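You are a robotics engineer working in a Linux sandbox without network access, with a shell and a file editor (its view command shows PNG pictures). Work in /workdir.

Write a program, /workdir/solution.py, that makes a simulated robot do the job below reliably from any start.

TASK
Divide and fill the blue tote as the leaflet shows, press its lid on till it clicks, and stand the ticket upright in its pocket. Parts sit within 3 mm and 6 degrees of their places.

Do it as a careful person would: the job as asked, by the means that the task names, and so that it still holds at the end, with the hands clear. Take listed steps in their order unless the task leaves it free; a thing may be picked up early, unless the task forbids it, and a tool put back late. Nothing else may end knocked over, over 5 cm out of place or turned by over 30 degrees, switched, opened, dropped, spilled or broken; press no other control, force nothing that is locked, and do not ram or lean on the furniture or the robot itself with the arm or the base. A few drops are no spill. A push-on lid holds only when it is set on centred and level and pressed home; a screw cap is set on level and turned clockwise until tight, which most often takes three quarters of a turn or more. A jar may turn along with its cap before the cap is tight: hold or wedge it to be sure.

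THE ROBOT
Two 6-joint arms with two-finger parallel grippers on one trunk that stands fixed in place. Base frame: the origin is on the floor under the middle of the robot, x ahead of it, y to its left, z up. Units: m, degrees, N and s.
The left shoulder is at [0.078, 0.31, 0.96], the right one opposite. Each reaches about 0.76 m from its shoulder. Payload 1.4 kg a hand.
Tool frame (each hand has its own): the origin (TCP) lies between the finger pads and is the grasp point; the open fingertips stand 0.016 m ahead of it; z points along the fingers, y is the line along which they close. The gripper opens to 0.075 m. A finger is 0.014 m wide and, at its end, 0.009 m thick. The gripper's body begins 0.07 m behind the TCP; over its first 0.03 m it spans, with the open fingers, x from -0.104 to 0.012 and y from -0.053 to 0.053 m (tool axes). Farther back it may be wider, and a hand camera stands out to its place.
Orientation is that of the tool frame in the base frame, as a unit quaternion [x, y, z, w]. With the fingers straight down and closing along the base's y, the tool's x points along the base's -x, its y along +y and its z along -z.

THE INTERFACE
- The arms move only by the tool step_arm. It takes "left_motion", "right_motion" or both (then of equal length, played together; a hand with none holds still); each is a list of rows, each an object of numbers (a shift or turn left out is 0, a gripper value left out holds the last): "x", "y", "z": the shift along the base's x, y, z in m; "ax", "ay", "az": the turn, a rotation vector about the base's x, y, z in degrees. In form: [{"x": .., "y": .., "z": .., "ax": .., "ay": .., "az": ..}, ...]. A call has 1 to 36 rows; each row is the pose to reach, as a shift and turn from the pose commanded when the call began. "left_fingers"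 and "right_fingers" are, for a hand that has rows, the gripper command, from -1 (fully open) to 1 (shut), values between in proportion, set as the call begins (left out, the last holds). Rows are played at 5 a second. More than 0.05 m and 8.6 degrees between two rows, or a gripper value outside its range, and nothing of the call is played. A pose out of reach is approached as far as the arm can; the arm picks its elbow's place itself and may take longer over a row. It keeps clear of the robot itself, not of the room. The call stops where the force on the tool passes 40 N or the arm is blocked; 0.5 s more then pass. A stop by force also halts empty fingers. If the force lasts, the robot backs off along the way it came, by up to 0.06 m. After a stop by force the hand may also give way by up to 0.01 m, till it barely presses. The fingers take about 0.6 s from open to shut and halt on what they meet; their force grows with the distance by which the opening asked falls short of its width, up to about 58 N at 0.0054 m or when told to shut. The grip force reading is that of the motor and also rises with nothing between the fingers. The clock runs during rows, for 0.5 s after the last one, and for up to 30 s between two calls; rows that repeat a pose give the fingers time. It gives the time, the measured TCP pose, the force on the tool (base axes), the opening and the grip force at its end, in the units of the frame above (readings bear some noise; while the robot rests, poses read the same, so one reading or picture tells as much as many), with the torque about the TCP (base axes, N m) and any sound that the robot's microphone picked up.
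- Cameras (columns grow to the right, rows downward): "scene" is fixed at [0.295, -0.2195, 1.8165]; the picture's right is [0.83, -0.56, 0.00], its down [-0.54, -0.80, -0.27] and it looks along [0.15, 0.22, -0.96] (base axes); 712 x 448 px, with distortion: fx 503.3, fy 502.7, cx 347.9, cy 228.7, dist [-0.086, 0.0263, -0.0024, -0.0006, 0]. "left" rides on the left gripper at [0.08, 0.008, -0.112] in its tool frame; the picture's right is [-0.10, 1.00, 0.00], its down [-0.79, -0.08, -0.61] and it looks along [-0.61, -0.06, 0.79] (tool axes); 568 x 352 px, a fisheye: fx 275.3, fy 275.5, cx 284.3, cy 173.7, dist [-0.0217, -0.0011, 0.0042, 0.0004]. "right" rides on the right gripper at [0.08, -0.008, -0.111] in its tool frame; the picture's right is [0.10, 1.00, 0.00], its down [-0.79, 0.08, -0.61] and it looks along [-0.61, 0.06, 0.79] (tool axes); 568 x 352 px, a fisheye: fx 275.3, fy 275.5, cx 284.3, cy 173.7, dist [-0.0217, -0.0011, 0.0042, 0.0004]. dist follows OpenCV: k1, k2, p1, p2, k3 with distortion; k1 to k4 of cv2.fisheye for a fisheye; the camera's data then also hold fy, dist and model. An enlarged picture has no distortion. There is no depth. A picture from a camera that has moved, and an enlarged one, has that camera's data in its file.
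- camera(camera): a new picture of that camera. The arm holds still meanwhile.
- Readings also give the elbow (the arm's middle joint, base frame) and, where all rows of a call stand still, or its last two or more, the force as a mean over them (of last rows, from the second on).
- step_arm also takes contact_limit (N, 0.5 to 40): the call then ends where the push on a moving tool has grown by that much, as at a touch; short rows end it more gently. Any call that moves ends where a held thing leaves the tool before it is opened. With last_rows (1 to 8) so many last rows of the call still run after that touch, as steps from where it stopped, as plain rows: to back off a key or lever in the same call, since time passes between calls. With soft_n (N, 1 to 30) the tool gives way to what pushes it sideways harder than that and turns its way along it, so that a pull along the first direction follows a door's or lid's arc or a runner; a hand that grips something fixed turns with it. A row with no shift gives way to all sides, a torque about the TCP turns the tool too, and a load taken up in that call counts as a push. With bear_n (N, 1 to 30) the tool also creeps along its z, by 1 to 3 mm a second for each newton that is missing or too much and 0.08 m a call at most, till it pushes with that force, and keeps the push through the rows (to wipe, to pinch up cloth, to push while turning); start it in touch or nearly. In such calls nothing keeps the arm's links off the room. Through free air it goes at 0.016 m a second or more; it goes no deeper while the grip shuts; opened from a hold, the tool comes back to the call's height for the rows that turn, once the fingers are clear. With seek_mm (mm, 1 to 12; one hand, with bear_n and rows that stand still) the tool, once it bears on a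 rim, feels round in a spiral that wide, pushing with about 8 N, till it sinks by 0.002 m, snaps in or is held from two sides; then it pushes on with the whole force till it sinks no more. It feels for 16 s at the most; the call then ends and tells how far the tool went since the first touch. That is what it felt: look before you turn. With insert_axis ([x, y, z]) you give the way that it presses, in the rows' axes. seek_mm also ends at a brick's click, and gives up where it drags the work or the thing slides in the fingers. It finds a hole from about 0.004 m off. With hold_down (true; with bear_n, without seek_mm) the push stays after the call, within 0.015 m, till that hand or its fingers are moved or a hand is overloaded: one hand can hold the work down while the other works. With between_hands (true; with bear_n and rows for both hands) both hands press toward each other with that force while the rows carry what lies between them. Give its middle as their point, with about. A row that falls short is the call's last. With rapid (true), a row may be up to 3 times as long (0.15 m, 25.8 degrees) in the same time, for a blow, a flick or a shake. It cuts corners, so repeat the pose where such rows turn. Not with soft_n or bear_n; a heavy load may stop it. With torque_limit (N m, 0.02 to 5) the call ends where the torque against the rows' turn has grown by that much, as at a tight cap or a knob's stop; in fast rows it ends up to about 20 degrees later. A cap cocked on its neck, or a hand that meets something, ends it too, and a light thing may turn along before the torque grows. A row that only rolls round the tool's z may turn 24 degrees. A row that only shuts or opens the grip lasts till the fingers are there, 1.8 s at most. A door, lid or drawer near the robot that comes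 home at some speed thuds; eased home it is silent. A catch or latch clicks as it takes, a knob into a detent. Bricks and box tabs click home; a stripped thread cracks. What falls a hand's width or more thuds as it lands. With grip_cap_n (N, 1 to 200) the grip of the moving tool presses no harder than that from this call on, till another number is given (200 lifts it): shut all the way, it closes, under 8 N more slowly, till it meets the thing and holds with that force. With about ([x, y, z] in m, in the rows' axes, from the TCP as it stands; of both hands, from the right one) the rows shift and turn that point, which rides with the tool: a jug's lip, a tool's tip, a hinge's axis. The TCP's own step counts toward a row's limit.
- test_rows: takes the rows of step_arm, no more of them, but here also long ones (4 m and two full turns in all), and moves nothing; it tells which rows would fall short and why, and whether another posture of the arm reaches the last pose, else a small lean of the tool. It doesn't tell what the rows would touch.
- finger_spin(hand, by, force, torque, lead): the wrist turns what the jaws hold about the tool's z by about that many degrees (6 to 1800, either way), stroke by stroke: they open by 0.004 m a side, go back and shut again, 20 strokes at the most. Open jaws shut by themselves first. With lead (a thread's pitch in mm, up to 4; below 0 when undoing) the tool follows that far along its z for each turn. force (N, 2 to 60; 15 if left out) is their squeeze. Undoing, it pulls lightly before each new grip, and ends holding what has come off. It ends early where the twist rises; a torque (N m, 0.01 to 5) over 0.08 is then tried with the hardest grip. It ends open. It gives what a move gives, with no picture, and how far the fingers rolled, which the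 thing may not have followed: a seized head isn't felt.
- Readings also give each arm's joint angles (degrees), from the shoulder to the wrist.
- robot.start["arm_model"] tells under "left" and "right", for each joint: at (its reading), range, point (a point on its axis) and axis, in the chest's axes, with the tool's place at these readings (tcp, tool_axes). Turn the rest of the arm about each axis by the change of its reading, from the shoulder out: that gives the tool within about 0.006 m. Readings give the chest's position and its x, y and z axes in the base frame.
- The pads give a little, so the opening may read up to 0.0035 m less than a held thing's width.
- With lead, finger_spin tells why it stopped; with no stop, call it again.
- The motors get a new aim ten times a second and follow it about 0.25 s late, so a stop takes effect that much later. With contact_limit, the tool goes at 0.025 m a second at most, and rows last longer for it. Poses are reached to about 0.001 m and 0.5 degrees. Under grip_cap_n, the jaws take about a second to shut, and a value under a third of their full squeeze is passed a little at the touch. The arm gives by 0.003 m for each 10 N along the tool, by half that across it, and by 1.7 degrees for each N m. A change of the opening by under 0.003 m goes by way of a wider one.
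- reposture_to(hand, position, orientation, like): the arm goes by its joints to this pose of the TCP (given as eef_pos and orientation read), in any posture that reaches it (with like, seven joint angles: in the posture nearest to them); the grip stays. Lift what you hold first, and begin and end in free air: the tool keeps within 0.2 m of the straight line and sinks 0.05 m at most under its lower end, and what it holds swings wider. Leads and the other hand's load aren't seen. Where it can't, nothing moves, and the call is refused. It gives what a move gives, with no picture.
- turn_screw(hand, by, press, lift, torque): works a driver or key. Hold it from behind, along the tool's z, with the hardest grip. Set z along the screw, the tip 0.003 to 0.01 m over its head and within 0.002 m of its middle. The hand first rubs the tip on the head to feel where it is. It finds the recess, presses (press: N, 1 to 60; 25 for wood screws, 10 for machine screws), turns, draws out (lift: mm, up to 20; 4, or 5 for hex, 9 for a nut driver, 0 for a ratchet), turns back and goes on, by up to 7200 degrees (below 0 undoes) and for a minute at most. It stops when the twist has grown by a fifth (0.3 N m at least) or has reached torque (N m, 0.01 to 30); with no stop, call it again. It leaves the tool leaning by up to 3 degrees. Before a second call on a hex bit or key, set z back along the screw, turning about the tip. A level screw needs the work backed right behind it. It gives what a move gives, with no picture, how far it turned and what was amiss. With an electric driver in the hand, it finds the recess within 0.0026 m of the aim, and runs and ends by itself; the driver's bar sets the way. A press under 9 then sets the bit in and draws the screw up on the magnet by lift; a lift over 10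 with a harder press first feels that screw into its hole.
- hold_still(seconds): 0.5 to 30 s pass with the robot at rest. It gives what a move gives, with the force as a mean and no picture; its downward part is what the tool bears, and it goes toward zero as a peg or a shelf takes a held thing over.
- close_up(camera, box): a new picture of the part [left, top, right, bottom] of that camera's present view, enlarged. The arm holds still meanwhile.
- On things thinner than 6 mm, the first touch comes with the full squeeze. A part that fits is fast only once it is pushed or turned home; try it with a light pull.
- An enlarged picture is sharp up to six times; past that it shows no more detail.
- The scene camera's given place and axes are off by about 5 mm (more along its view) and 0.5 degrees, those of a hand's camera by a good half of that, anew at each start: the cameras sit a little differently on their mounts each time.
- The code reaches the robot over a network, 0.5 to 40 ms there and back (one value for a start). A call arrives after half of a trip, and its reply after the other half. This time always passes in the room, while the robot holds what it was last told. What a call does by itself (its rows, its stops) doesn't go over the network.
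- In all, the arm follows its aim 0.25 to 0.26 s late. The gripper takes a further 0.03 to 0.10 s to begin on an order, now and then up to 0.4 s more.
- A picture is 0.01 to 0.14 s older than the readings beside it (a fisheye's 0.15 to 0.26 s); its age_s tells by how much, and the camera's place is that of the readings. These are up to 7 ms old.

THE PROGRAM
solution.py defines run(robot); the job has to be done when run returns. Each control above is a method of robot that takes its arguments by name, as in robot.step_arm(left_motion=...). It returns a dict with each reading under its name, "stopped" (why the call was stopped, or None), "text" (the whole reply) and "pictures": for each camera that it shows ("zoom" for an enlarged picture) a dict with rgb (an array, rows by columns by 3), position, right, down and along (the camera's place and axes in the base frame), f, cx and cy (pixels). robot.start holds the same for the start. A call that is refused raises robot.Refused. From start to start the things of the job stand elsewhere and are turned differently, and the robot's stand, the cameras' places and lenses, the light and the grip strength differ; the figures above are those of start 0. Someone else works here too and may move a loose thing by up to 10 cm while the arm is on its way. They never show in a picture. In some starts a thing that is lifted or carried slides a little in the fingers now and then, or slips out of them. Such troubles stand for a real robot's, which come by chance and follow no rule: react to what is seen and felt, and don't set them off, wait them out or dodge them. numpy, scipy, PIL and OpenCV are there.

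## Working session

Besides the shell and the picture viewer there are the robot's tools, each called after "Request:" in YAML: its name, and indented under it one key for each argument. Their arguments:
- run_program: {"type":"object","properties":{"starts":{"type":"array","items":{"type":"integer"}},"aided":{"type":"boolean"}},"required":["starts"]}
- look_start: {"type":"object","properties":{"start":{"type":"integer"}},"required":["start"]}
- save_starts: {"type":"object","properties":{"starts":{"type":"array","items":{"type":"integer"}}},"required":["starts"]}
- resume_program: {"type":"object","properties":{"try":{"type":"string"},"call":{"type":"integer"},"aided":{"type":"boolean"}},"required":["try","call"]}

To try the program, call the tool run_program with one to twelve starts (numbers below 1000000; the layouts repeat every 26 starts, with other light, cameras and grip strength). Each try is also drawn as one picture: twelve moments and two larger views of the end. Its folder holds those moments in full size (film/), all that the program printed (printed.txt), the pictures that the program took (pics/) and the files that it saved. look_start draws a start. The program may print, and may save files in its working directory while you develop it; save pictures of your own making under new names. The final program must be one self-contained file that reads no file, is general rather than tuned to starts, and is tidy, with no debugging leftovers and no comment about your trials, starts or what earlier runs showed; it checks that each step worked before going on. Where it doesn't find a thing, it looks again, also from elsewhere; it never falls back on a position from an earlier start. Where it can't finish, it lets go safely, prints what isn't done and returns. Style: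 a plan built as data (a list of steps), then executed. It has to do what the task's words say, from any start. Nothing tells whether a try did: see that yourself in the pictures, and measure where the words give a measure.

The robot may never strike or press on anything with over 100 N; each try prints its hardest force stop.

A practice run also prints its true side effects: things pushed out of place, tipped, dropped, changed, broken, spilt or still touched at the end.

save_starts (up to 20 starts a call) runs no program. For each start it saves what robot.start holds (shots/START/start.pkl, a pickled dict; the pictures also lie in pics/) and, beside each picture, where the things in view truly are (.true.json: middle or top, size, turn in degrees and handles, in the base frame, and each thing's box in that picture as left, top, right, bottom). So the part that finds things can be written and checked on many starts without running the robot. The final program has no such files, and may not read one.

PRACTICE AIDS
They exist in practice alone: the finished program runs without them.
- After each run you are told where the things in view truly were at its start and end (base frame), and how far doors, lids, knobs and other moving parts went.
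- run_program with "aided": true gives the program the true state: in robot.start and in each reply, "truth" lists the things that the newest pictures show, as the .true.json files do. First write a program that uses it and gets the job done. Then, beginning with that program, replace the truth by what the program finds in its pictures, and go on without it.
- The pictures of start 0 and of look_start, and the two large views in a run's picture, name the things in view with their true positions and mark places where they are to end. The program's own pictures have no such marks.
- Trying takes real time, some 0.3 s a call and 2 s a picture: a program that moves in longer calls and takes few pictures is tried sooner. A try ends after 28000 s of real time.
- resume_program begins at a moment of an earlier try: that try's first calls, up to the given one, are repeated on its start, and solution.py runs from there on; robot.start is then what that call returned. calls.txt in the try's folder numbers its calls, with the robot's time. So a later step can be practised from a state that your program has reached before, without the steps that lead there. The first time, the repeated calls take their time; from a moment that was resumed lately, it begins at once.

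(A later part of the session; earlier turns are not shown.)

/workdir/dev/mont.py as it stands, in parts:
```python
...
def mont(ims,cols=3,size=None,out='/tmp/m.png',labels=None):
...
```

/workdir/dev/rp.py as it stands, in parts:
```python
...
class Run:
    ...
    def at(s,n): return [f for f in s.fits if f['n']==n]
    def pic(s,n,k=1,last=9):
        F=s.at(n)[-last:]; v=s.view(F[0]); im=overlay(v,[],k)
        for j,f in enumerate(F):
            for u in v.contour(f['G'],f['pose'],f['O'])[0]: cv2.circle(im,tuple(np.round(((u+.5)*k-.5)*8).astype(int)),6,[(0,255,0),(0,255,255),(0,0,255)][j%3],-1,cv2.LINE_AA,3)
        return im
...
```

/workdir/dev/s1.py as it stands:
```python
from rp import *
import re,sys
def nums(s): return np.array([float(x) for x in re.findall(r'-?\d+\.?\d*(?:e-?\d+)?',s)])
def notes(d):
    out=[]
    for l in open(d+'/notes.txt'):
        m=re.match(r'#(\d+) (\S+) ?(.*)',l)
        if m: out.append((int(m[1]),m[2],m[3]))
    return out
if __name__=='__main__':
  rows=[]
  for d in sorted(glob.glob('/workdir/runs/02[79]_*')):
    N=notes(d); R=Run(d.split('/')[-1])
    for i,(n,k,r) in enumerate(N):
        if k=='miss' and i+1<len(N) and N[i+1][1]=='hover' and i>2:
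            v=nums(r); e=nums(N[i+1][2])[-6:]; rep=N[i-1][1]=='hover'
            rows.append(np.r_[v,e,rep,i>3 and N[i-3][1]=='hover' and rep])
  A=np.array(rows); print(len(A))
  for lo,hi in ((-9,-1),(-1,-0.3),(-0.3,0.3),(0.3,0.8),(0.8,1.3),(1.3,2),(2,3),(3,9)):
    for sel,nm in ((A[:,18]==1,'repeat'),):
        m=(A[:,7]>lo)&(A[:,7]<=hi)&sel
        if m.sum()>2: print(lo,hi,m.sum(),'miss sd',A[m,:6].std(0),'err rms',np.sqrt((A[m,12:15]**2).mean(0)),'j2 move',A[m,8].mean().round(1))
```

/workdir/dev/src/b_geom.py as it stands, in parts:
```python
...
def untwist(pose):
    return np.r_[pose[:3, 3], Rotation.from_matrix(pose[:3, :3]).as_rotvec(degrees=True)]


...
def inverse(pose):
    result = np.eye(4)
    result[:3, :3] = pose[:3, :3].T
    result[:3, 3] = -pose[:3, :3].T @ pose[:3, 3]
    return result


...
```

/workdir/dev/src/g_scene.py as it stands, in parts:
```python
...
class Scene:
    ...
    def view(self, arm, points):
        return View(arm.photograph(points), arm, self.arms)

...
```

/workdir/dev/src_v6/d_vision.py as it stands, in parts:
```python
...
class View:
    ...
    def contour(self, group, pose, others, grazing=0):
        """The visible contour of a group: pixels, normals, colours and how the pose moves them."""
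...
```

Request:
run_program:
  starts: [29,106,111,105,109,128]
  aided: true

```text
start 29: the program ran to its end; ended at 905 s after 467 calls; force stops 0; side effects: none; picture: runs/033_start29/film.png
truly, at the start (base frame, m): blue tote middle [0.38, 0.044, 0.765], turned -92.0 degrees; long divider middle [0.393, 0.262, 0.765], turned -73.0 degrees; short divider middle [0.466, 0.284, 0.765], turned -73.0 degrees; long divider middle [0.429, 0.273, 0.765], turned -73.0 degrees; short divider middle [0.502, 0.295, 0.765], turned -73.0 degrees; blacked spacer tube middle [0.268, 0.073, 0.77], turned -153.0 degrees; blacked spacer tube middle [0.315, -0.099, 0.77], turned 11.0 degrees; blacked spacer tube middle [0.366, -0.234, 0.77], turned 95.0 degrees; grooved chrome ferrule middle [0.333, -0.337, 0.77], turned 104.0 degrees; grooved chrome ferrule middle [0.316, -0.196, 0.77], turned -109.0 degrees; grooved chrome ferrule middle [0.521, 0.148, 0.77], turned -131.0 degrees; anodised grip sleeve middle [0.558, -0.295, 0.77], turned 42.0 degrees; anodised grip sleeve middle [0.558, -0.088, 0.77], turned 24.0 degrees; anodised grip sleeve middle [0.429, -0.189, 0.77], turned 79.0 degrees; batch ticket middle [0.356, 0.251, 0.768], turned -73.0 degrees; tote lid middle [0.551, 0.032, 0.767], turned -88.0 degrees
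truly, at the end (base frame, m): blue tote middle [0.379, 0.043, 0.765], turned -36.0 degrees; long divider middle [0.39, 0.058, 0.766], turned -36.0 degrees; short divider middle [0.365, 0.06, 0.766], turned 54.0 degrees; long divider middle [0.368, 0.028, 0.766], turned -36.0 degrees; short divider middle [0.4, 0.035, 0.766], turned 54.0 degrees; blacked spacer tube middle [0.393, -0.01, 0.777], turned 159.0 degrees; blacked spacer tube middle [0.359, 0.015, 0.777], turned 33.0 degrees; blacked spacer tube middle [0.324, 0.04, 0.777], turned 153.0 degrees; grooved chrome ferrule middle [0.415, 0.018, 0.777], turned 99.0 degrees; grooved chrome ferrule middle [0.345, 0.069, 0.777], turned -57.0 degrees; grooved chrome ferrule middle [0.378, 0.043, 0.777], turned 146.0 degrees; anodised grip sleeve middle [0.4, 0.075, 0.777], turned 99.0 degrees; anodised grip sleeve middle [0.366, 0.1, 0.777], turned 99.0 degrees; anodised grip sleeve middle [0.435, 0.049, 0.777], turned -111.0 degrees; batch ticket middle [0.345, -0.004, 0.769], turned 145.0 degrees; tote lid middle [0.382, 0.047, 0.808], turned -36.0 degrees
Trouble while trying to stand a red sleeve in its cell: the right arm stopped: stopped in row 9 (right hand): the held thing left the tool; the commanded pose is now the measured one
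#167 DROP red sleeve [ 427.2 -203.2  825.8] [ 175.6 -168.    83.1]
#169 FOUND red sleeve [ 431.4 -198.2  758. ] [ 4.2  5.  18. ] 90 [(0.64, 167)]
#175 FOUND red sleeve [ 477.4 -110.7  740. ] [-86.5  -5.4   3.3] 0 [(0.8, 164)]
Trouble while trying to stand a red sleeve in its cell: the red sleeve wasn't where it had been
#200 RELAY red sleeve [ 431.4 -198.2  758. ] [ 435.1 -205.3  740. ] right 52
Trouble while trying to stand a chrome ferrule in its cell: the right arm stopped: stopped in row 9 (right hand): the held thing left the tool; the commanded pose is now the measured one
#276 DROP chrome ferrule [ 325.  -348.   828.5] [ 184.2 -345.7   82.5]
#283 FOUND chrome ferrule [ 336.4 -324.3  755. ] [11.3 23.6 15. ] 90 [(0.46, 167)]
The tote is filled and shut, and the ticket stands in its pocket.
calls 467 time 905.0

start 106: the program ran to its end; ended at 980 s after 513 calls; force stops 0; side effects: none; picture: runs/033_start106/film.png
truly, at the start (base frame, m): blue tote middle [0.372, 0.063, 0.765], turned -3.0 degrees; long divider middle [0.355, 0.266, 0.765], turned -95.0 degrees; short divider middle [0.431, 0.258, 0.765], turned -95.0 degrees; long divider middle [0.393, 0.262, 0.765], turned -95.0 degrees; short divider middle [0.469, 0.255, 0.765], turned -95.0 degrees; blacked spacer tube middle [0.399, -0.188, 0.77], turned 169.0 degrees; blacked spacer tube middle [0.388, -0.099, 0.77], turned 46.0 degrees; blacked spacer tube middle [0.333, -0.132, 0.77], turned 115.0 degrees; grooved chrome ferrule middle [0.405, -0.358, 0.77], turned 140.0 degrees; grooved chrome ferrule middle [0.342, -0.367, 0.77], turned 125.0 degrees; grooved chrome ferrule middle [0.299, -0.285, 0.77], turned 142.0 degrees; anodised grip sleeve middle [0.457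, -0.172, 0.77], turned 98.0 degrees; anodised grip sleeve middle [0.32, -0.211, 0.77], turned 78.0 degrees; anodised grip sleeve middle [0.61, -0.228, 0.77], turned 177.0 degrees; batch ticket middle [0.318, 0.269, 0.768], turned -95.0 degrees; tote lid middle [0.543, 0.039, 0.767], turned -178.0 degrees
truly, at the end (base frame, m): blue tote middle [0.365, 0.07, 0.765], turned -41.0 degrees; long divider middle [0.352, 0.057, 0.766], turned 139.0 degrees; short divider middle [0.499, 0.186, 0.741], turned 50.0 degrees; long divider middle [0.376, 0.084, 0.766], turned 139.0 degrees; short divider middle [0.465, 0.256, 0.765], turned -95.0 degrees; blacked spacer tube middle [0.399, -0.188, 0.77], turned 169.0 degrees; blacked spacer tube middle [0.388, -0.099, 0.77], turned 46.0 degrees; blacked spacer tube middle [0.333, -0.132, 0.77], turned 115.0 degrees; grooved chrome ferrule middle [0.405, -0.358, 0.77], turned 140.0 degrees; grooved chrome ferrule middle [0.342, -0.367, 0.77], turned 125.0 degrees; grooved chrome ferrule middle [0.299, -0.285, 0.77], turned 142.0 degrees; anodised grip sleeve middle [0.457, -0.172, 0.77], turned 98.0 degrees; anodised grip sleeve middle [0.32, -0.211, 0.77], turned 78.0 degrees; anodised grip sleeve middle [0.61, -0.228, 0.77], turned 177.0 degrees; batch ticket middle [0.314, 0.269, 0.768], turned -95.0 degrees; tote lid middle [0.543, 0.039, 0.767], turned -178.0 degrees
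Trouble while trying to slot in a short divider: the short divider doesn't go into its slots
Trouble while trying to slot in a short divider: the short divider doesn't go into its slots
Trouble while trying to slot in a short divider: the short divider doesn't go into its slots
Trouble while trying to slot in a short divider: the short divider doesn't go into its slots
Trouble while trying to slot in a short divider: the short divider doesn't go into its slots
Trouble while trying to slot in a short divider: the short divider doesn't go into its slots
Trouble while trying to slot in a short divider: the short divider doesn't go into its slots
Not done: slot in a short divider; stand a red sleeve in its cell; stand a chrome ferrule in its cell; stand a black tube in its cell; press the lid on till it clicks; stand the ticket in its pocket; see that the ticket stands upright
calls 513 time 980.0

start 111: the program ran to its end; ended at 977 s after 501 calls; force stops 0; side effects: none; picture: runs/033_start111/film.png
truly, at the start (base frame, m): blue tote middle [0.307, 0.045, 0.765], turned -60.0 degrees; long divider middle [0.345, 0.284, 0.765], turned -86.0 degrees; short divider middle [0.421, 0.289, 0.765], turned -86.0 degrees; long divider middle [0.383, 0.286, 0.765], turned -86.0 degrees; short divider middle [0.459, 0.292, 0.765], turned -86.0 degrees; blacked spacer tube middle [0.391, -0.267, 0.77], turned 19.0 degrees; blacked spacer tube middle [0.507, -0.068, 0.77], turned 140.0 degrees; blacked spacer tube middle [0.563, -0.317, 0.77], turned -46.0 degrees; grooved chrome ferrule middle [0.271, -0.134, 0.77], turned -123.0 degrees; grooved chrome ferrule middle [0.227, -0.282, 0.77], turned 7.0 degrees; grooved chrome ferrule middle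 [0.383, -0.206, 0.77], turned 88.0 degrees; anodised grip sleeve middle [0.257, -0.216, 0.77], turned -142.0 degrees; anodised grip sleeve middle [0.501, -0.191, 0.77], turned 13.0 degrees; anodised grip sleeve middle [0.544, -0.253, 0.77], turned 89.0 degrees; batch ticket middle [0.307, 0.281, 0.768], turned -86.0 degrees; tote lid middle [0.507, 0.108, 0.767], turned -98.0 degrees
truly, at the end (base frame, m): blue tote middle [0.315, 0.048, 0.765], turned 152.0 degrees; long divider middle [0.324, 0.064, 0.766], turned -28.0 degrees; short divider middle [0.331, 0.033, 0.766], turned -118.0 degrees; long divider middle [0.307, 0.032, 0.766], turned -28.0 degrees; short divider middle [0.294, 0.053, 0.766], turned -118.0 degrees; blacked spacer tube middle [0.294, 0.099, 0.777], turned 110.0 degrees; blacked spacer tube middle [0.367, 0.058, 0.777], turned 140.0 degrees; blacked spacer tube middle [0.331, 0.079, 0.777], turned 17.0 degrees; grooved chrome ferrule middle [0.353, 0.029, 0.777], turned -104.0 degrees; grooved chrome ferrule middle [0.276, 0.067, 0.777], turned -13.0 degrees; grooved chrome ferrule middle [0.317, 0.048, 0.777], turned 137.0 degrees; anodised grip sleeve middle [0.258, 0.032, 0.777], turned -128.0 degrees; anodised grip sleeve middle [0.296, 0.013, 0.777], turned 60.0 degrees; anodised grip sleeve middle [0.334, -0.006, 0.777], turned -150.0 degrees; batch ticket middle [0.342, 0.1, 0.769], turned -28.0 degrees; tote lid middle [0.312, 0.043, 0.808], turned 152.0 degrees
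#33 FEW ['tote', 'lid', 'rack', 'short divider', 'short divider', 'long divider', 'long divider', 'ticket', 'red sleeve', 'red sleeve', 'red sleeve', 'black tube', 'chrome ferrule', 'black tube', 'black tube', 'chrome ferrule']
#47 FEW ['tote', 'lid', 'rack', 'short divider', 'short divider', 'long divider', 'long divider', 'ticket', 'red sleeve', 'red sleeve', 'black tube', 'red sleeve', 'chrome ferrule', 'black tube', 'black tube', 'chrome ferrule']
#299 FOUND chrome ferrule [ 230.  -226.3  740. ] [15.1 56.6  0. ] 0 [(0.63, 166)]
Trouble while trying to stand a chrome ferrule in its cell: the chrome ferrule wasn't where it had been
The tote is filled and shut, and the ticket stands in its pocket.
calls 501 time 977.3

start 105: the program ran to its end; ended at 1056 s after 571 calls; force stops 0; side effects: none; picture: runs/033_start105/film.png
truly, at the start (base frame, m): blue tote middle [0.347, 0.189, 0.765], turned -6.0 degrees; long divider middle [0.355, 0.385, 0.765], turned -123.0 degrees; short divider middle [0.418, 0.344, 0.765], turned -123.0 degrees; long divider middle [0.387, 0.364, 0.765], turned -123.0 degrees; short divider middle [0.45, 0.323, 0.765], turned -123.0 degrees; blacked spacer tube middle [0.406, -0.161, 0.77], turned -32.0 degrees; blacked spacer tube middle [0.525, -0.192, 0.77], turned -96.0 degrees; blacked spacer tube middle [0.581, -0.136, 0.77], turned -21.0 degrees; grooved chrome ferrule middle [0.496, -0.128, 0.77], turned 3.0 degrees; grooved chrome ferrule middle [0.552, 0.047, 0.77], turned -94.0 degrees; grooved chrome ferrule middle [0.591, -0.056, 0.77], turned -174.0 degrees; anodised grip sleeve middle [0.512, -0.033, 0.77], turned -156.0 degrees; anodised grip sleeve middle [0.434, -0.234, 0.77], turned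 -174.0 degrees; anodised grip sleeve middle [0.509, 0.126, 0.77], turned 89.0 degrees; batch ticket middle [0.323, 0.406, 0.768], turned -123.0 degrees; tote lid middle [0.355, -0.038, 0.767], turned 96.0 degrees
truly, at the end (base frame, m): blue tote middle [0.348, 0.189, 0.765], turned -20.0 degrees; long divider middle [0.341, 0.172, 0.766], turned 160.0 degrees; short divider middle [0.329, 0.202, 0.766], turned 70.0 degrees; long divider middle [0.354, 0.206, 0.766], turned 160.0 degrees; short divider middle [0.37, 0.186, 0.766], turned 70.0 degrees; blacked spacer tube middle [0.295, 0.173, 0.778], turned 8.0 degrees; blacked spacer tube middle [0.335, 0.158, 0.778], turned -41.0 degrees; blacked spacer tube middle [0.374, 0.143, 0.778], turned 19.0 degrees; grooved chrome ferrule middle [0.347, 0.188, 0.777], turned 42.0 degrees; anodised grip sleeve middle [0.322, 0.24, 0.777], turned -146.0 degrees; anodised grip sleeve middle [0.402, 0.209, 0.777], turned -164.0 degrees; anodised grip sleeve middle [0.359, 0.226, 0.777], turned 142.0 degrees; batch ticket middle [0.321, 0.407, 0.768], turned -123.0 degrees; tote lid middle [0.351, 0.199, 0.811], turned 159.0 degrees; divider stand middle [0.385, 0.365, 0.749], turned -123.0 degrees; nail box middle [0.352, -0.595, 0.751], turned -82.0 degrees
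Trouble while trying to press the lid on till it clicks: the lid can't be found
#450 FOUND lid [368.6 260.6 740. ] [ 19.5  56.  -45.6] 0 [(0.93, 106)]
Trouble while trying to press the lid on till it clicks: the lid wasn't where it had been
Trouble while trying to press the lid on till it clicks: the lid can't be found
Trouble while trying to press the lid on till it clicks: the lid can't be found
Trouble while trying to press the lid on till it clicks: the lid can't be found
Trouble while trying to press the lid on till it clicks: the lid can't be found
Trouble while trying to press the lid on till it clicks: the lid can't be found
Not done: press the lid on till it clicks; stand the ticket in its pocket; see that the ticket stands upright
calls 571 time 1055.7

start 109: the program ran to its end; ended at 1020 s after 528 calls; force stops 0; side effects: none; picture: runs/033_start109/film.png
truly, at the start (base frame, m): blue tote middle [0.427, 0.14, 0.765], turned -90.0 degrees; long divider middle [0.419, 0.392, 0.765], turned -103.0 degrees; short divider middle [0.494, 0.375, 0.765], turned -103.0 degrees; long divider middle [0.457, 0.383, 0.765], turned -103.0 degrees; short divider middle [0.531, 0.366, 0.765], turned -103.0 degrees; blacked spacer tube middle [0.465, -0.029, 0.77], turned -138.0 degrees; blacked spacer tube middle [0.321, 0.177, 0.77], turned -14.0 degrees; blacked spacer tube middle [0.596, -0.11, 0.77], turned 9.0 degrees; grooved chrome ferrule middle [0.397, -0.027, 0.77], turned -66.0 degrees; grooved chrome ferrule middle [0.568, -0.005, 0.77], turned 139.0 degrees; grooved chrome ferrule middle [0.478, -0.107, 0.77], turned 40.0 degrees; anodised grip sleeve middle [0.517, -0.199, 0.77], turned -158.0 degrees; anodised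 grip sleeve middle [0.341, 0.264, 0.77], turned -28.0 degrees; anodised grip sleeve middle [0.41, -0.129, 0.77], turned 166.0 degrees; batch ticket middle [0.383, 0.401, 0.768], turned -103.0 degrees; tote lid middle [0.593, 0.116, 0.767], turned -102.0 degrees
truly, at the end (base frame, m): blue tote middle [0.432, 0.141, 0.765], turned -21.0 degrees; long divider middle [0.438, 0.157, 0.766], turned 159.0 degrees; short divider middle [0.413, 0.153, 0.766], turned 69.0 degrees; long divider middle [0.425, 0.123, 0.766], turned 159.0 degrees; short divider middle [0.547, 0.289, 0.741], turned 69.0 degrees; blacked spacer tube middle [0.465, -0.029, 0.77], turned -138.0 degrees; blacked spacer tube middle [0.321, 0.177, 0.77], turned -14.0 degrees; blacked spacer tube middle [0.596, -0.11, 0.77], turned 9.0 degrees; grooved chrome ferrule middle [0.397, -0.027, 0.77], turned -66.0 degrees; grooved chrome ferrule middle [0.568, -0.005, 0.77], turned 139.0 degrees; grooved chrome ferrule middle [0.478, -0.107, 0.77], turned 40.0 degrees; anodised grip sleeve middle [0.517, -0.199, 0.77], turned -158.0 degrees; anodised grip sleeve middle [0.341, 0.264, 0.77], turned -28.0 degrees; anodised grip sleeve middle [0.41, -0.129, 0.77], turned 166.0 degrees; batch ticket middle [0.379, 0.401, 0.768], turned -103.0 degrees; tote lid middle [0.593, 0.116, 0.767], turned -102.0 degrees
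Trouble while trying to slot in a short divider: the short divider doesn't go into its slots
Trouble while trying to slot in a short divider: the short divider doesn't go into its slots
Trouble while trying to slot in a short divider: the short divider doesn't go into its slots
Trouble while trying to slot in a short divider: the short divider doesn't go into its slots
Trouble while trying to slot in a short divider: the short divider doesn't go into its slots
Trouble while trying to slot in a short divider: the short divider doesn't go into its slots
Trouble while trying to slot in a short divider: the short divider doesn't go into its slots
Not done: slot in a short divider; stand a red sleeve in its cell; stand a chrome ferrule in its cell; stand a black tube in its cell; press the lid on till it clicks; stand the ticket in its pocket; see that the ticket stands upright
calls 528 time 1020.3

start 128: the program ran to its end; ended at 971 s after 503 calls; force stops 0; side effects: none; picture: runs/033_start128/film.png
truly, at the start (base frame, m): blue tote middle [0.391, 0.194, 0.765], turned 19.0 degrees; long divider middle [0.459, 0.407, 0.765], turned -74.0 degrees; short divider middle [0.532, 0.427, 0.765], turned -74.0 degrees; long divider middle [0.495, 0.417, 0.765], turned -74.0 degrees; short divider middle [0.568, 0.438, 0.765], turned -74.0 degrees; blacked spacer tube middle [0.446, -0.127, 0.77], turned 136.0 degrees; blacked spacer tube middle [0.403, -0.028, 0.77], turned 156.0 degrees; blacked spacer tube middle [0.309, 0.036, 0.77], turned 146.0 degrees; grooved chrome ferrule middle [0.456, 0.039, 0.77], turned -96.0 degrees; grooved chrome ferrule middle [0.325, -0.152, 0.77], turned 12.0 degrees; grooved chrome ferrule middle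 [0.46, -0.206, 0.77], turned 78.0 degrees; anodised grip sleeve middle [0.561, -0.059, 0.77], turned -9.0 degrees; anodised grip sleeve middle [0.521, 0.058, 0.77], turned -41.0 degrees; anodised grip sleeve middle [0.377, 0.043, 0.77], turned -150.0 degrees; batch ticket middle [0.422, 0.396, 0.768], turned -74.0 degrees; tote lid middle [0.56, 0.196, 0.767], turned -87.0 degrees
truly, at the end (base frame, m): blue tote middle [0.391, 0.194, 0.765], turned -16.0 degrees; long divider middle [0.397, 0.212, 0.766], turned -16.0 degrees; short divider middle [0.372, 0.206, 0.766], turned 74.0 degrees; long divider middle [0.386, 0.177, 0.766], turned 164.0 degrees; short divider middle [0.355, 0.162, 0.788], turned -87.0 degrees; blacked spacer tube middle [0.446, -0.127, 0.77], turned 136.0 degrees; blacked spacer tube middle [0.403, -0.028, 0.77], turned 156.0 degrees; blacked spacer tube middle [0.309, 0.036, 0.77], turned 146.0 degrees; grooved chrome ferrule middle [0.456, 0.039, 0.77], turned -96.0 degrees; grooved chrome ferrule middle [0.325, -0.152, 0.77], turned 12.0 degrees; grooved chrome ferrule middle [0.46, -0.206, 0.77], turned 78.0 degrees; anodised grip sleeve middle [0.561, -0.059, 0.77], turned -9.0 degrees; anodised grip sleeve middle [0.521, 0.058, 0.77], turned -41.0 degrees; anodised grip sleeve middle [0.377, 0.043, 0.77], turned -150.0 degrees; batch ticket middle [0.381, 0.404, 0.768], turned -89.0 degrees; tote lid middle [0.56, 0.196, 0.767], turned -87.0 degrees
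#33 FEW ['tote', 'lid', 'rack', 'short divider', 'short divider', 'long divider', 'long divider', 'ticket', 'red sleeve', 'red sleeve', 'red sleeve', 'black tube', 'black tube', 'chrome ferrule', 'chrome ferrule', 'black tube']
#67 DRAW 5 [inf inf inf inf 7.7 5.8 5.5 4.9 4.9]
#72 DRAW [  1.5 -12.8  -1.2  -2.5  -0.4  -0.3]
Trouble while trying to slot in a short divider: the short divider doesn't go into its slots
Trouble while trying to slot in a short divider: the short divider doesn't go into its slots
Trouble while trying to slot in a short divider: the short divider doesn't go into its slots
Trouble while trying to slot in a short divider: the short divider doesn't go into its slots
Trouble while trying to slot in a short divider: the short divider doesn't go into its slots
Trouble while trying to slot in a short divider: the short divider doesn't go into its slots
Trouble while trying to slot in a short divider: the short divider doesn't go into its slots
Not done: slot in a short divider; stand a red sleeve in its cell; stand a chrome ferrule in its cell; stand a black tube in its cell; press the lid on till it clicks; stand the ticket in its pocket; see that the ticket stands upright
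calls 503 time 970.9
```

```bash
cd /workdir/dev; for r in 106 109 128 29; do echo == $r; grep -n "TAKE short" ../runs/033_start$r/notes.txt | tr '\n' ' '; echo; done; awk '/TAKE short/{c++} c==1' ../runs/033_start106/notes.txt | grep -v miss | head -24 | cut -c1-120;  awk '/TAKE short/{c++} c==2' ../runs/033_start109/notes.txt | grep -v miss | head -22 | cut -c1-120
```

```text
== 106
55:#87 TAKE short divider left 10 4.8 
== 109
53:#85 TAKE short divider left 10 4.6 70:#106 TAKE short divider left 10 4.6 
== 128
62:#105 TAKE short divider left 10 4.8 78:#125 TAKE short divider left 10 4.8 
== 29
62:#92 TAKE short divider left 10 4.6 78:#111 TAKE short divider left 10 4.7 
#87 TAKE short divider left 10 4.8
#90 hover rack [ 0.2 -3.6 -2.7  0.   0.8  0.2]
#92 hover rack [ 0.3 -0.4  3.3  0.3  0.4  0. ]
#93 down [ 0.5 -0.1  1.4  0.4  0.4 -0. ]
#94 width 1.7
#98 hover tote [ 0.2  1.  -1.6  1.   0.9 -0.5]
#100 hover tote [ 1.7  0.1 -0.8  0.2 -0.   0.4]
#102 hover tote [-1.7  0.3  0.7  0.2 -0.   0.2]
#104 hover tote [ 0.3  0.   1.5 -0.1 -0.1  0.1]
#105 lower -8 [-0.1 -1.4 -0.6 -0.4 -0.7  0.2] [-0.8, 1.4, 6.0]
#108 hover tote [ 0.9  0.5  0.1 -0.1 -0.3  0.1]
#110 hover tote [-0.4  0.5 -0.1 -0.3  0.   0. ]
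#111 lower -8 [ 0.9  0.   1.2 -0.2 -0.7  0.1] [-2.1, 1.6, 6.3]
#114 hover tote [-0.2 -0.4  0.2 -0.1 -0.1 -0. ]
#116 hover tote [-0.6 -2.6 -1.6  0.   0.2 -0.3]
#118 hover tote [ 0.5  1.   0.1  0.1  0.  -0. ]
#120 hover tote [ 1.2  1.5 -0.3  0.2  0.1  0.1]
#122 hover tote [-1.1  1.  -0.3  0.   0.2  0.1]
#124 hover tote [-0.8 -0.8 -1.1 -0.2  0.1 -0.1]
#126 hover tote [ 0.3 -1.   0.6 -0.   0.3 -0. ]
#128 hover tote [-0.3 -0.3  0.9 -0.1 -0.1 -0.2]
#129 lower -8 [ 1.  -1.1  0.3 -0.4 -0.8  0.2] [-0.6, 0.0, 6.0]
#132 hover tote [-0.2  2.5  1.2  0.2  0.2 -0. ]
#134 hover tote [-0.7 -0.3  0.9 -0.1  0.3  0.1]
#106 TAKE short divider left 10 4.6
#109 hover rack [-0.7 -0.2 -1.9  1.4 -0.1  0.1]
#111 hover rack [-2.  -2.4  0.9 -0.2  0.4 -0. ]
#113 hover rack [-1.1  0.4 -2.1  0.8  0.2 -0.3]
#114 down [ 2.5  2.   1.7 -0.2  0.2  0.1]
#115 width 1.8
#119 hover tote [-4.7  2.1 -3.   0.4  0.  -0.9]
#121 hover tote [ 0.2  1.   0.6  0.4  0.  -0.1]
#122 lower -8 [ 0.3 -0.3 -0.7 -0.4  0.2 -0.1] [-1.4, 0.8, 5.7]
#125 hover tote [ 0.5 -2.6 -1.1 -0.5  0.3 -0.1]
#127 hover tote [ 0.4  1.  -0.1 -0.4  0.3 -0. ]
#129 hover tote [ 0.8  0.7 -1.   0.5  0.2 -0.2]
#131 hover tote [-1.   1.6  0.9  0.  -0.1  0.2]
#133 hover tote [-1.7  0.6 -0.8  0.2 -0.2  0.1]
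#135 hover tote [ 0.7 -1.2 -0.1 -0.1  0.2  0.2]
#137 hover tote [-0.3 -0.3  1.1 -0.1  0.1 -0. ]
#138 lower -8 [ 0.7 -1.4  0.6 -0.5 -0.3  0. ] [-0.8, 0.6, 4.8]
#141 hover tote [ 1.2 -0.8  1.   0.1  0.1 -0. ]
#143 hover tote [ 1.2  0.4  0.  -0.2 -0.1  0. ]
#145 hover tote [ 0.3  0.4  0.4  0.2  0.3 -0. ]
#146 lower -8 [-0.2  0.1 -0.2 -0.2 -0.3  0.1] [-1.0, 0.5, 5.8]
#149 hover tote [-1.3  0.9  1.8 -0.1 -0.1  0. ]
```

```bash
cd /workdir/dev; for r in 106 109 128; do grep "lower -8" ../runs/033_start$r/notes.txt | sed -n 3,45p | python3 -c "
import sys,re,numpy as np
A=np.array([[float(x) for x in re.findall(r'-?\d+\.?\d*',l)][2:] for l in sys.stdin]); np.set_printoptions(precision=1,suppress=True,linewidth=200); print(A[:,0]);print(A[:,1]);print(A[:,2])"; done; python3 - <<'E'
from s1 import *
ims=[];L=[]
for run,ns in (('033_start106',(104,110)),('033_start109',(121,137)),('033_start128',(0,))):
    R=Run(run)
    if ns==(0,): ns=[[n for n,k,r in notes(R.dir) if k=='hover' and n>140][k] for k in (2,6)]
    for n in ns: ims.append(R.pic(n,1.4,2)); L.append(run+' %d'%n); print([(f['name'],round(f['score'],2),f['points']) for f in R.at(n)])
mont(ims,3,labels=L)
E
```

```text
[-0.1  0.9  1.   1.9  0.5 -0.2  0.7  1.2 -1.1 -1.  -2.6 -1.  -1.6 -0.1 -2.4 -0.  -2.  -0.6 -0.1 -1.9 -2.5  0.1 -1.4  0.4 -0.5 -1.5 -2.5  0.3 -2.4 -1.8 -1.  -0.6 -1.7 -0.6 -2.5 -1.7 -0.7 -0.4 -0.9
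  1.9 -1.7 -1.3]
[-1.4  0.  -1.1  0.5  0.6 -1.   0.5  0.   0.4  1.1  0.9  1.3  0.6  1.1  0.8  0.2  0.5  1.1  0.3  1.   1.3  1.   0.6  1.   0.3  0.2  0.3  1.2 -0.1  0.7  0.1  0.6  0.3  0.7  0.2  0.2  0.2  0.6 -0.1
 -0.2  0.3  0.9]
[-0.6  1.2  0.3 -0.3 -0.7 -1.1 -0.2 -1.1 -2.1 -5.  -6.5 -6.2 -6.4 -7.  -7.3 -7.2 -6.  -8.7 -8.4 -7.3 -9.3 -8.8 -6.8 -7.2 -8.1 -8.7 -7.4 -4.6 -5.7 -6.8 -5.8 -5.6 -6.2 -5.8 -6.  -6.3 -6.  -5.8 -5.3
 -0.2 -2.5 -3.2]
[-0.1  0.3  0.7 -0.2  2.8 -0.7  1.1 -0.  -0.  -2.4 -0.3 -1.7 -2.3  0.1  1.  -0.9 -0.1 -3.8  0.7  0.9 -0.4 -2.6  0.1 -0.8 -0.2 -2.2  0.7 -1.8  1.9 -1.6 -0.  -1.2 -0.  -1.5  2.2 -0.  -1.3 -0.4 -0.7
 -2.   0.  -1.5 -2.1]
[ 1.9 -0.3 -1.4  0.1 -0.5  0.6 -0.7 -0.8  0.3  1.6  1.8  1.6  2.   2.3 -2.5 -2.   0.6  1.6 -1.9  1.5  2.6  2.   2.   1.5  1.1  0.8  2.   1.9 -1.4  1.4 -1.   1.1  1.3 -1.2  2.2  1.3  1.5  0.4  0.9
  0.3  0.6 -1.9  2.1]
[ -7.7  -0.7   0.6  -0.2  -0.3  -2.1  -1.3  -2.   -3.2  -4.4  -7.2  -7.   -7.5 -10.4   4.5   5.   -8.4  -7.2   4.7 -10.3 -10.8  -9.   -8.2  -7.7  -8.1  -9.  -11.2  -8.5   2.5  -8.6   2.   -8.4  -8.7
   1.6  -8.7  -9.5  -9.9  -7.5  -7.7  -7.   -5.5   1.6 -10.1]
[-0.8  0.2  1.8  0.2  1.9  0.4  1.3  0.7  0.9 -1.1  0.9 -1.5 -0.  -1.3  0.2  0.1 -0.4 -2.5 -0.8 -1.   1.  -0.7 -0.  -2.8 -1.1 -1.5 -0.1 -2.1  0.1 -2.9 -1.9 -2.1 -1.  -1.4  0.  -1.9 -1.9 -0.  -0.5
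 -1.9 -1.4 -1.4 -0.1]
[ 1.3 -1.1  0.1 -1.6  0.3 -1.5  1.  -0.5 -0.3 -0.9 -1.3 -1.7 -2.4  0.9  1.6 -2.   1.2 -1.4 -1.7  1.1  1.1 -0.   0.9  0.2  0.4  0.6 -0.1  0.3  0.3  0.2  0.5  0.8  0.5  0.4  1.2 -0.   0.5  0.7  0.
  0.2  0.5  0.4 -1.3]
[-8.7  0.2  0.7  1.2 -0.1  0.  -0.8 -0.3 -0.6 -1.7  6.1  5.2  6.4 -8.1 -8.3  7.8 -8.2  5.9  6.4 -8.  -8.7 -6.9 -8.1 -6.9 -7.6 -7.5 -7.2 -8.2 -7.9 -7.1 -8.2 -8.4 -8.1 -8.4 -9.3 -7.6 -8.  -7.6 -8.
 -8.5 -7.8 -8.8  3.5]
[('short divider', 0.8, 88), ('tote', 0.9, 443)]
[('short divider', 0.81, 88), ('tote', 0.88, 443)]
[('short divider', 0.79, 85), ('tote', 0.95, 441)]
[('short divider', 0.81, 84), ('tote', 0.96, 440)]
[('short divider', 0.84, 94), ('tote', 0.97, 445)]
[('short divider', 0.83, 94), ('tote', 0.97, 444)]
```

View /tmp/m.png

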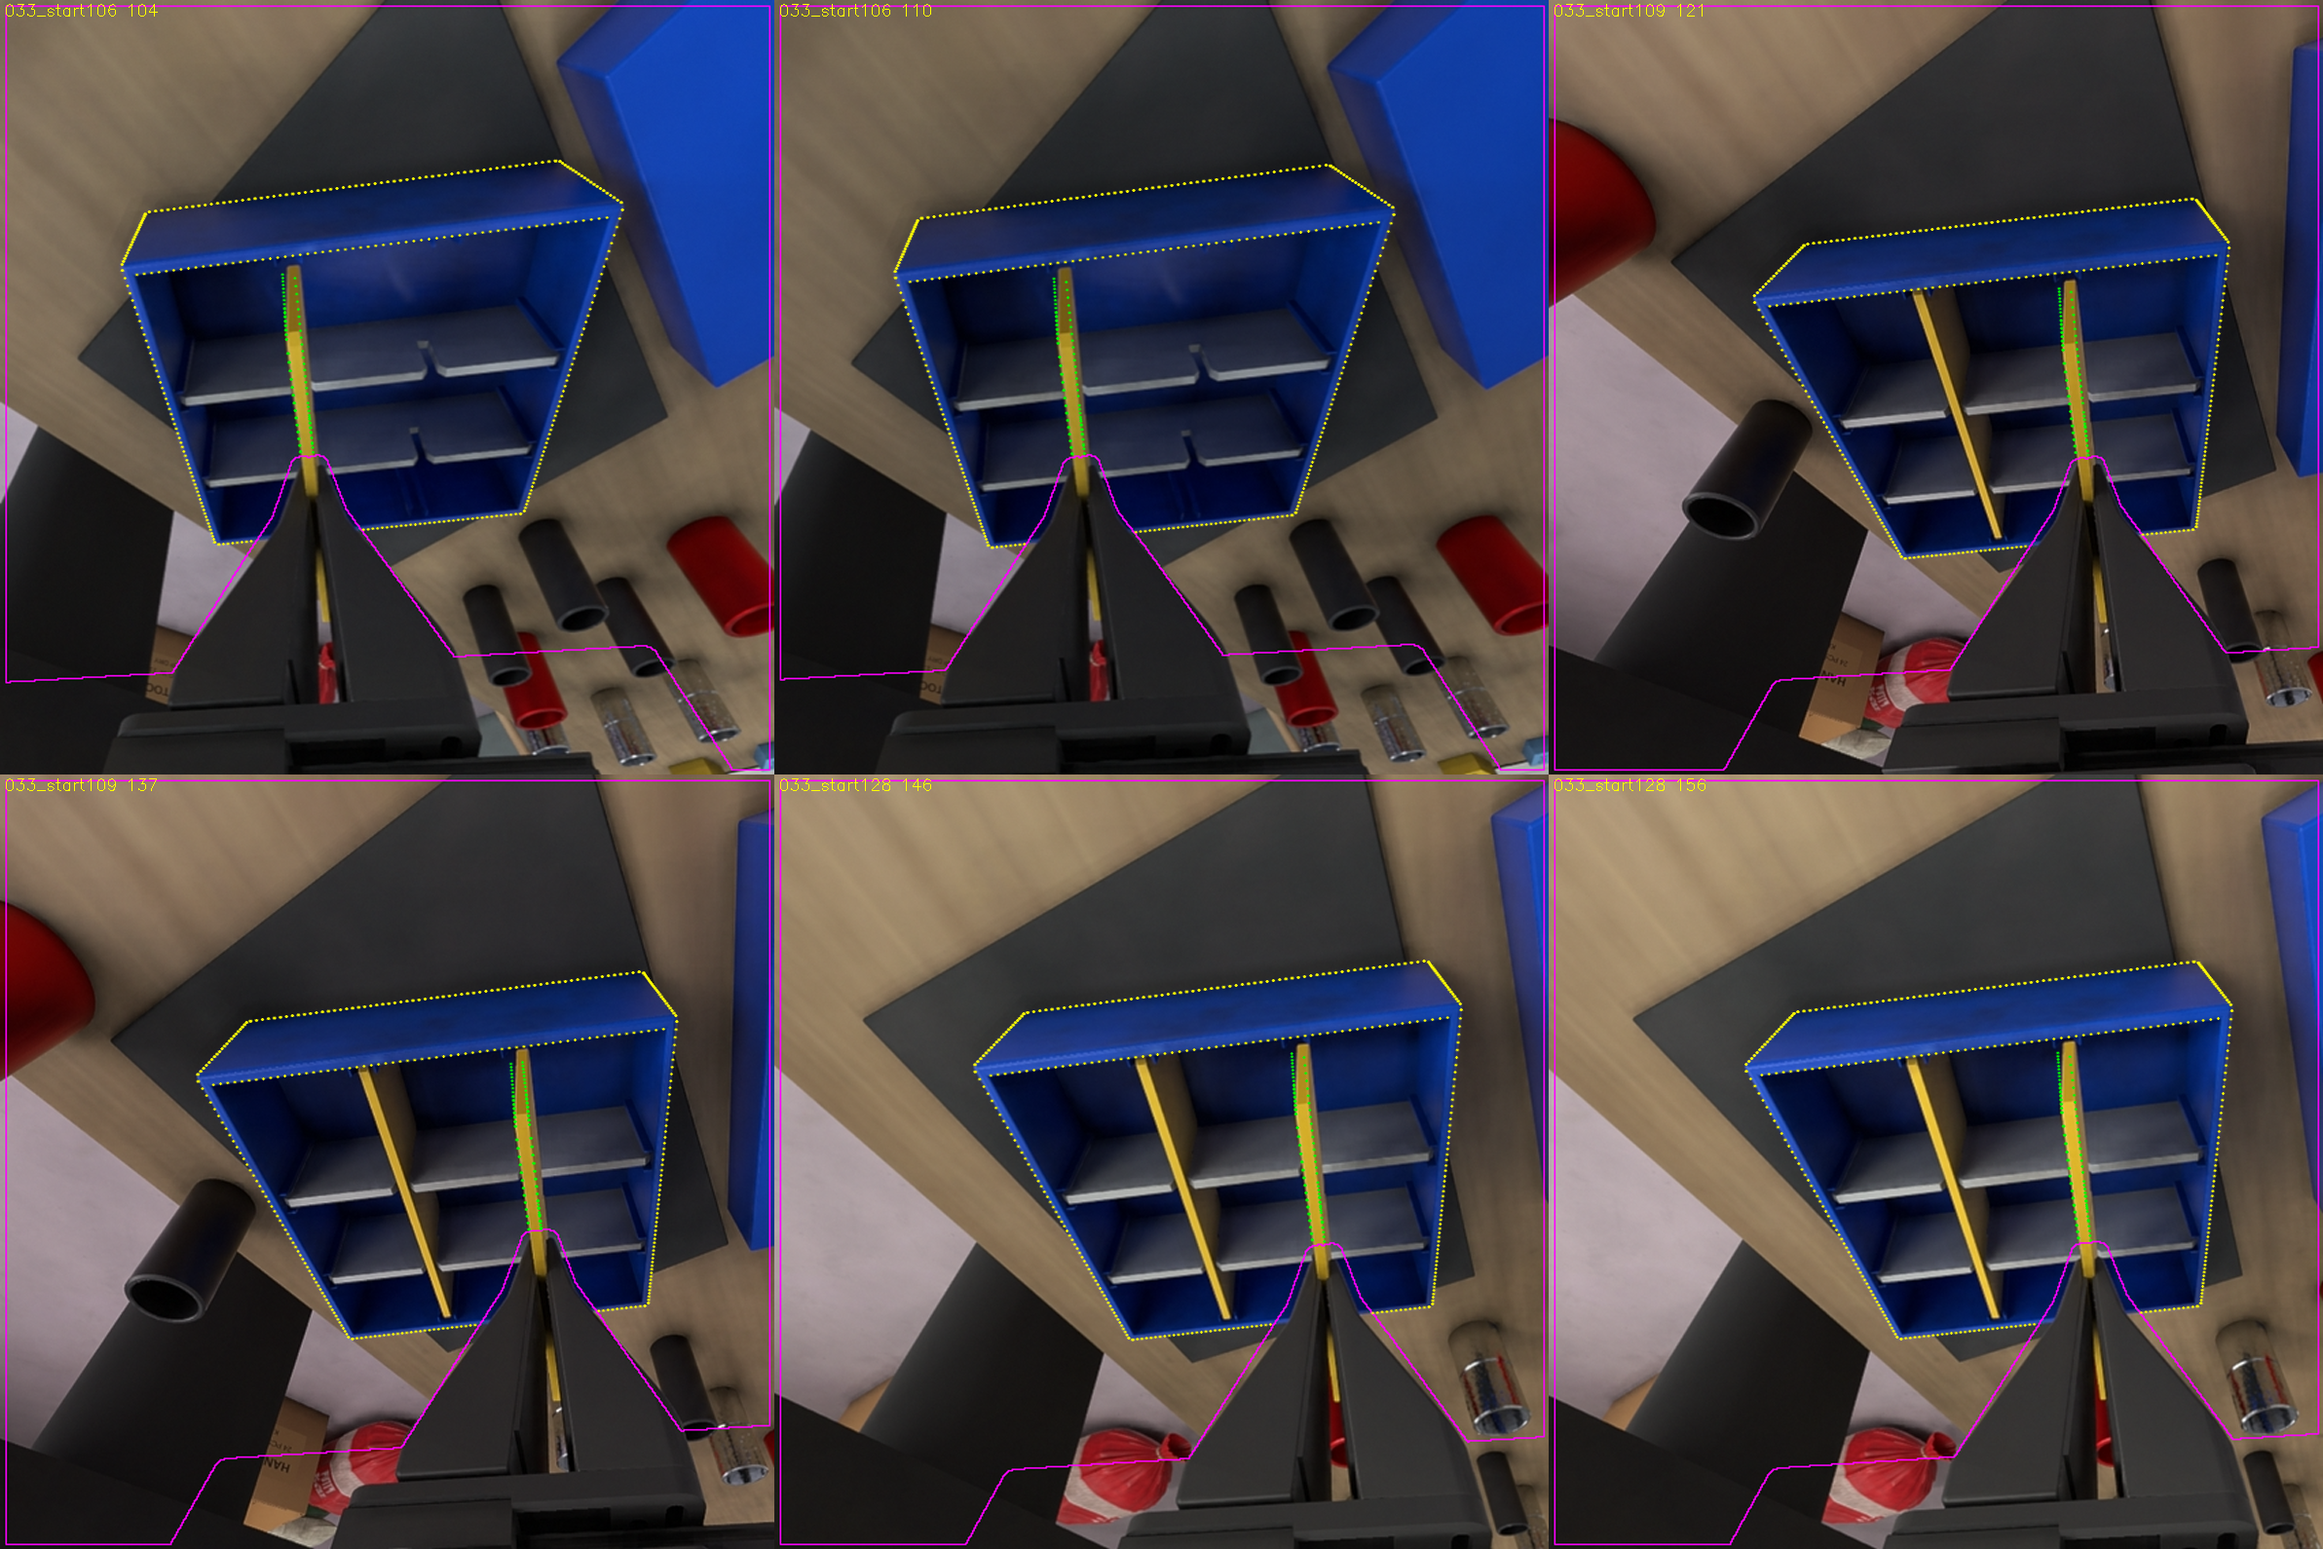

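```bash
cd /workdir/dev; python3 - <<'E'
from s1 import *
ims=[];L=[]
for run,ns in (('033_start106',(98,104)),('033_start109',(98,119,121)),('033_start29',(103,122)),('032_start109',(103,)),('032_start106',(103,))):
    R=Run(run); H=[f['n'] for f in R.fits if f['name']=='short divider' and f['spread'][0] in (2,5)]
    for n in ns:
        n=min(H,key=lambda h:abs(h-n)); f=[f for f in R.at(n) if f['name']=='short divider'][-1]; v=R.view(f); u=v.contour(f['G'],f['pose'],f['O'])[0]
        im=R.pic(n,4,2); c=(u.mean(0)*4).astype(int); ims.append(im[max(0,c[1]-380):c[1]+380,c[0]-90:c[0]+90]); L.append(run[2:3]+run[9:]+' %d'%n)
        print(run,n,'%.2f'%f['score'],f['points'],np.round(untwist(inverse(f['guess'])@f['pose']),2),np.round(np.sqrt(np.diag(np.linalg.inv(f['info']))),2))
mont(ims,9,labels=L)
E
```

```text
033_start106 98 0.73 91 [-0.73  0.95 -0.27  1.98 -0.31 -0.33] [1.71 0.16 1.92 0.41 1.73 0.33]
033_start106 104 0.80 88 [-0.27  0.04  0.04  0.1  -0.07  0.07] [1.74 0.14 1.93 0.3  1.77 0.28]
033_start109 98 0.79 122 [-0.38 -0.2  -0.48  0.01  0.13  0.29] [1.65 0.31 1.76 0.45 1.77 0.24]
033_start109 119 0.71 86 [-0.6   1.79 -0.39  2.19 -0.01 -1.09] [1.7  0.18 1.92 0.37 1.76 0.32]
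033_start109 121 0.79 85 [-0.31  0.19 -0.09  0.49 -0.06  0.16] [1.77 0.16 1.94 0.34 1.8  0.31]
033_start29 102 0.93 79 [ 0.05 -0.4   0.03  0.05  0.09  0.33] [1.29 0.21 1.82 0.24 1.39 0.31]
033_start29 122 0.93 76 [ 0.21 -0.45  0.17  0.03  0.13  0.3 ] [1.31 0.22 1.82 0.25 1.39 0.33]
032_start109 103 0.95 96 [-0.01  0.01  0.15  0.02  0.13 -0.01] [1.23 0.15 1.86 0.23 1.43 0.24]
032_start106 111 0.94 91 [ 0.25 -0.35  0.02  0.11 -0.08  0.03] [1.34 0.16 1.86 0.24 1.5  0.26]
```

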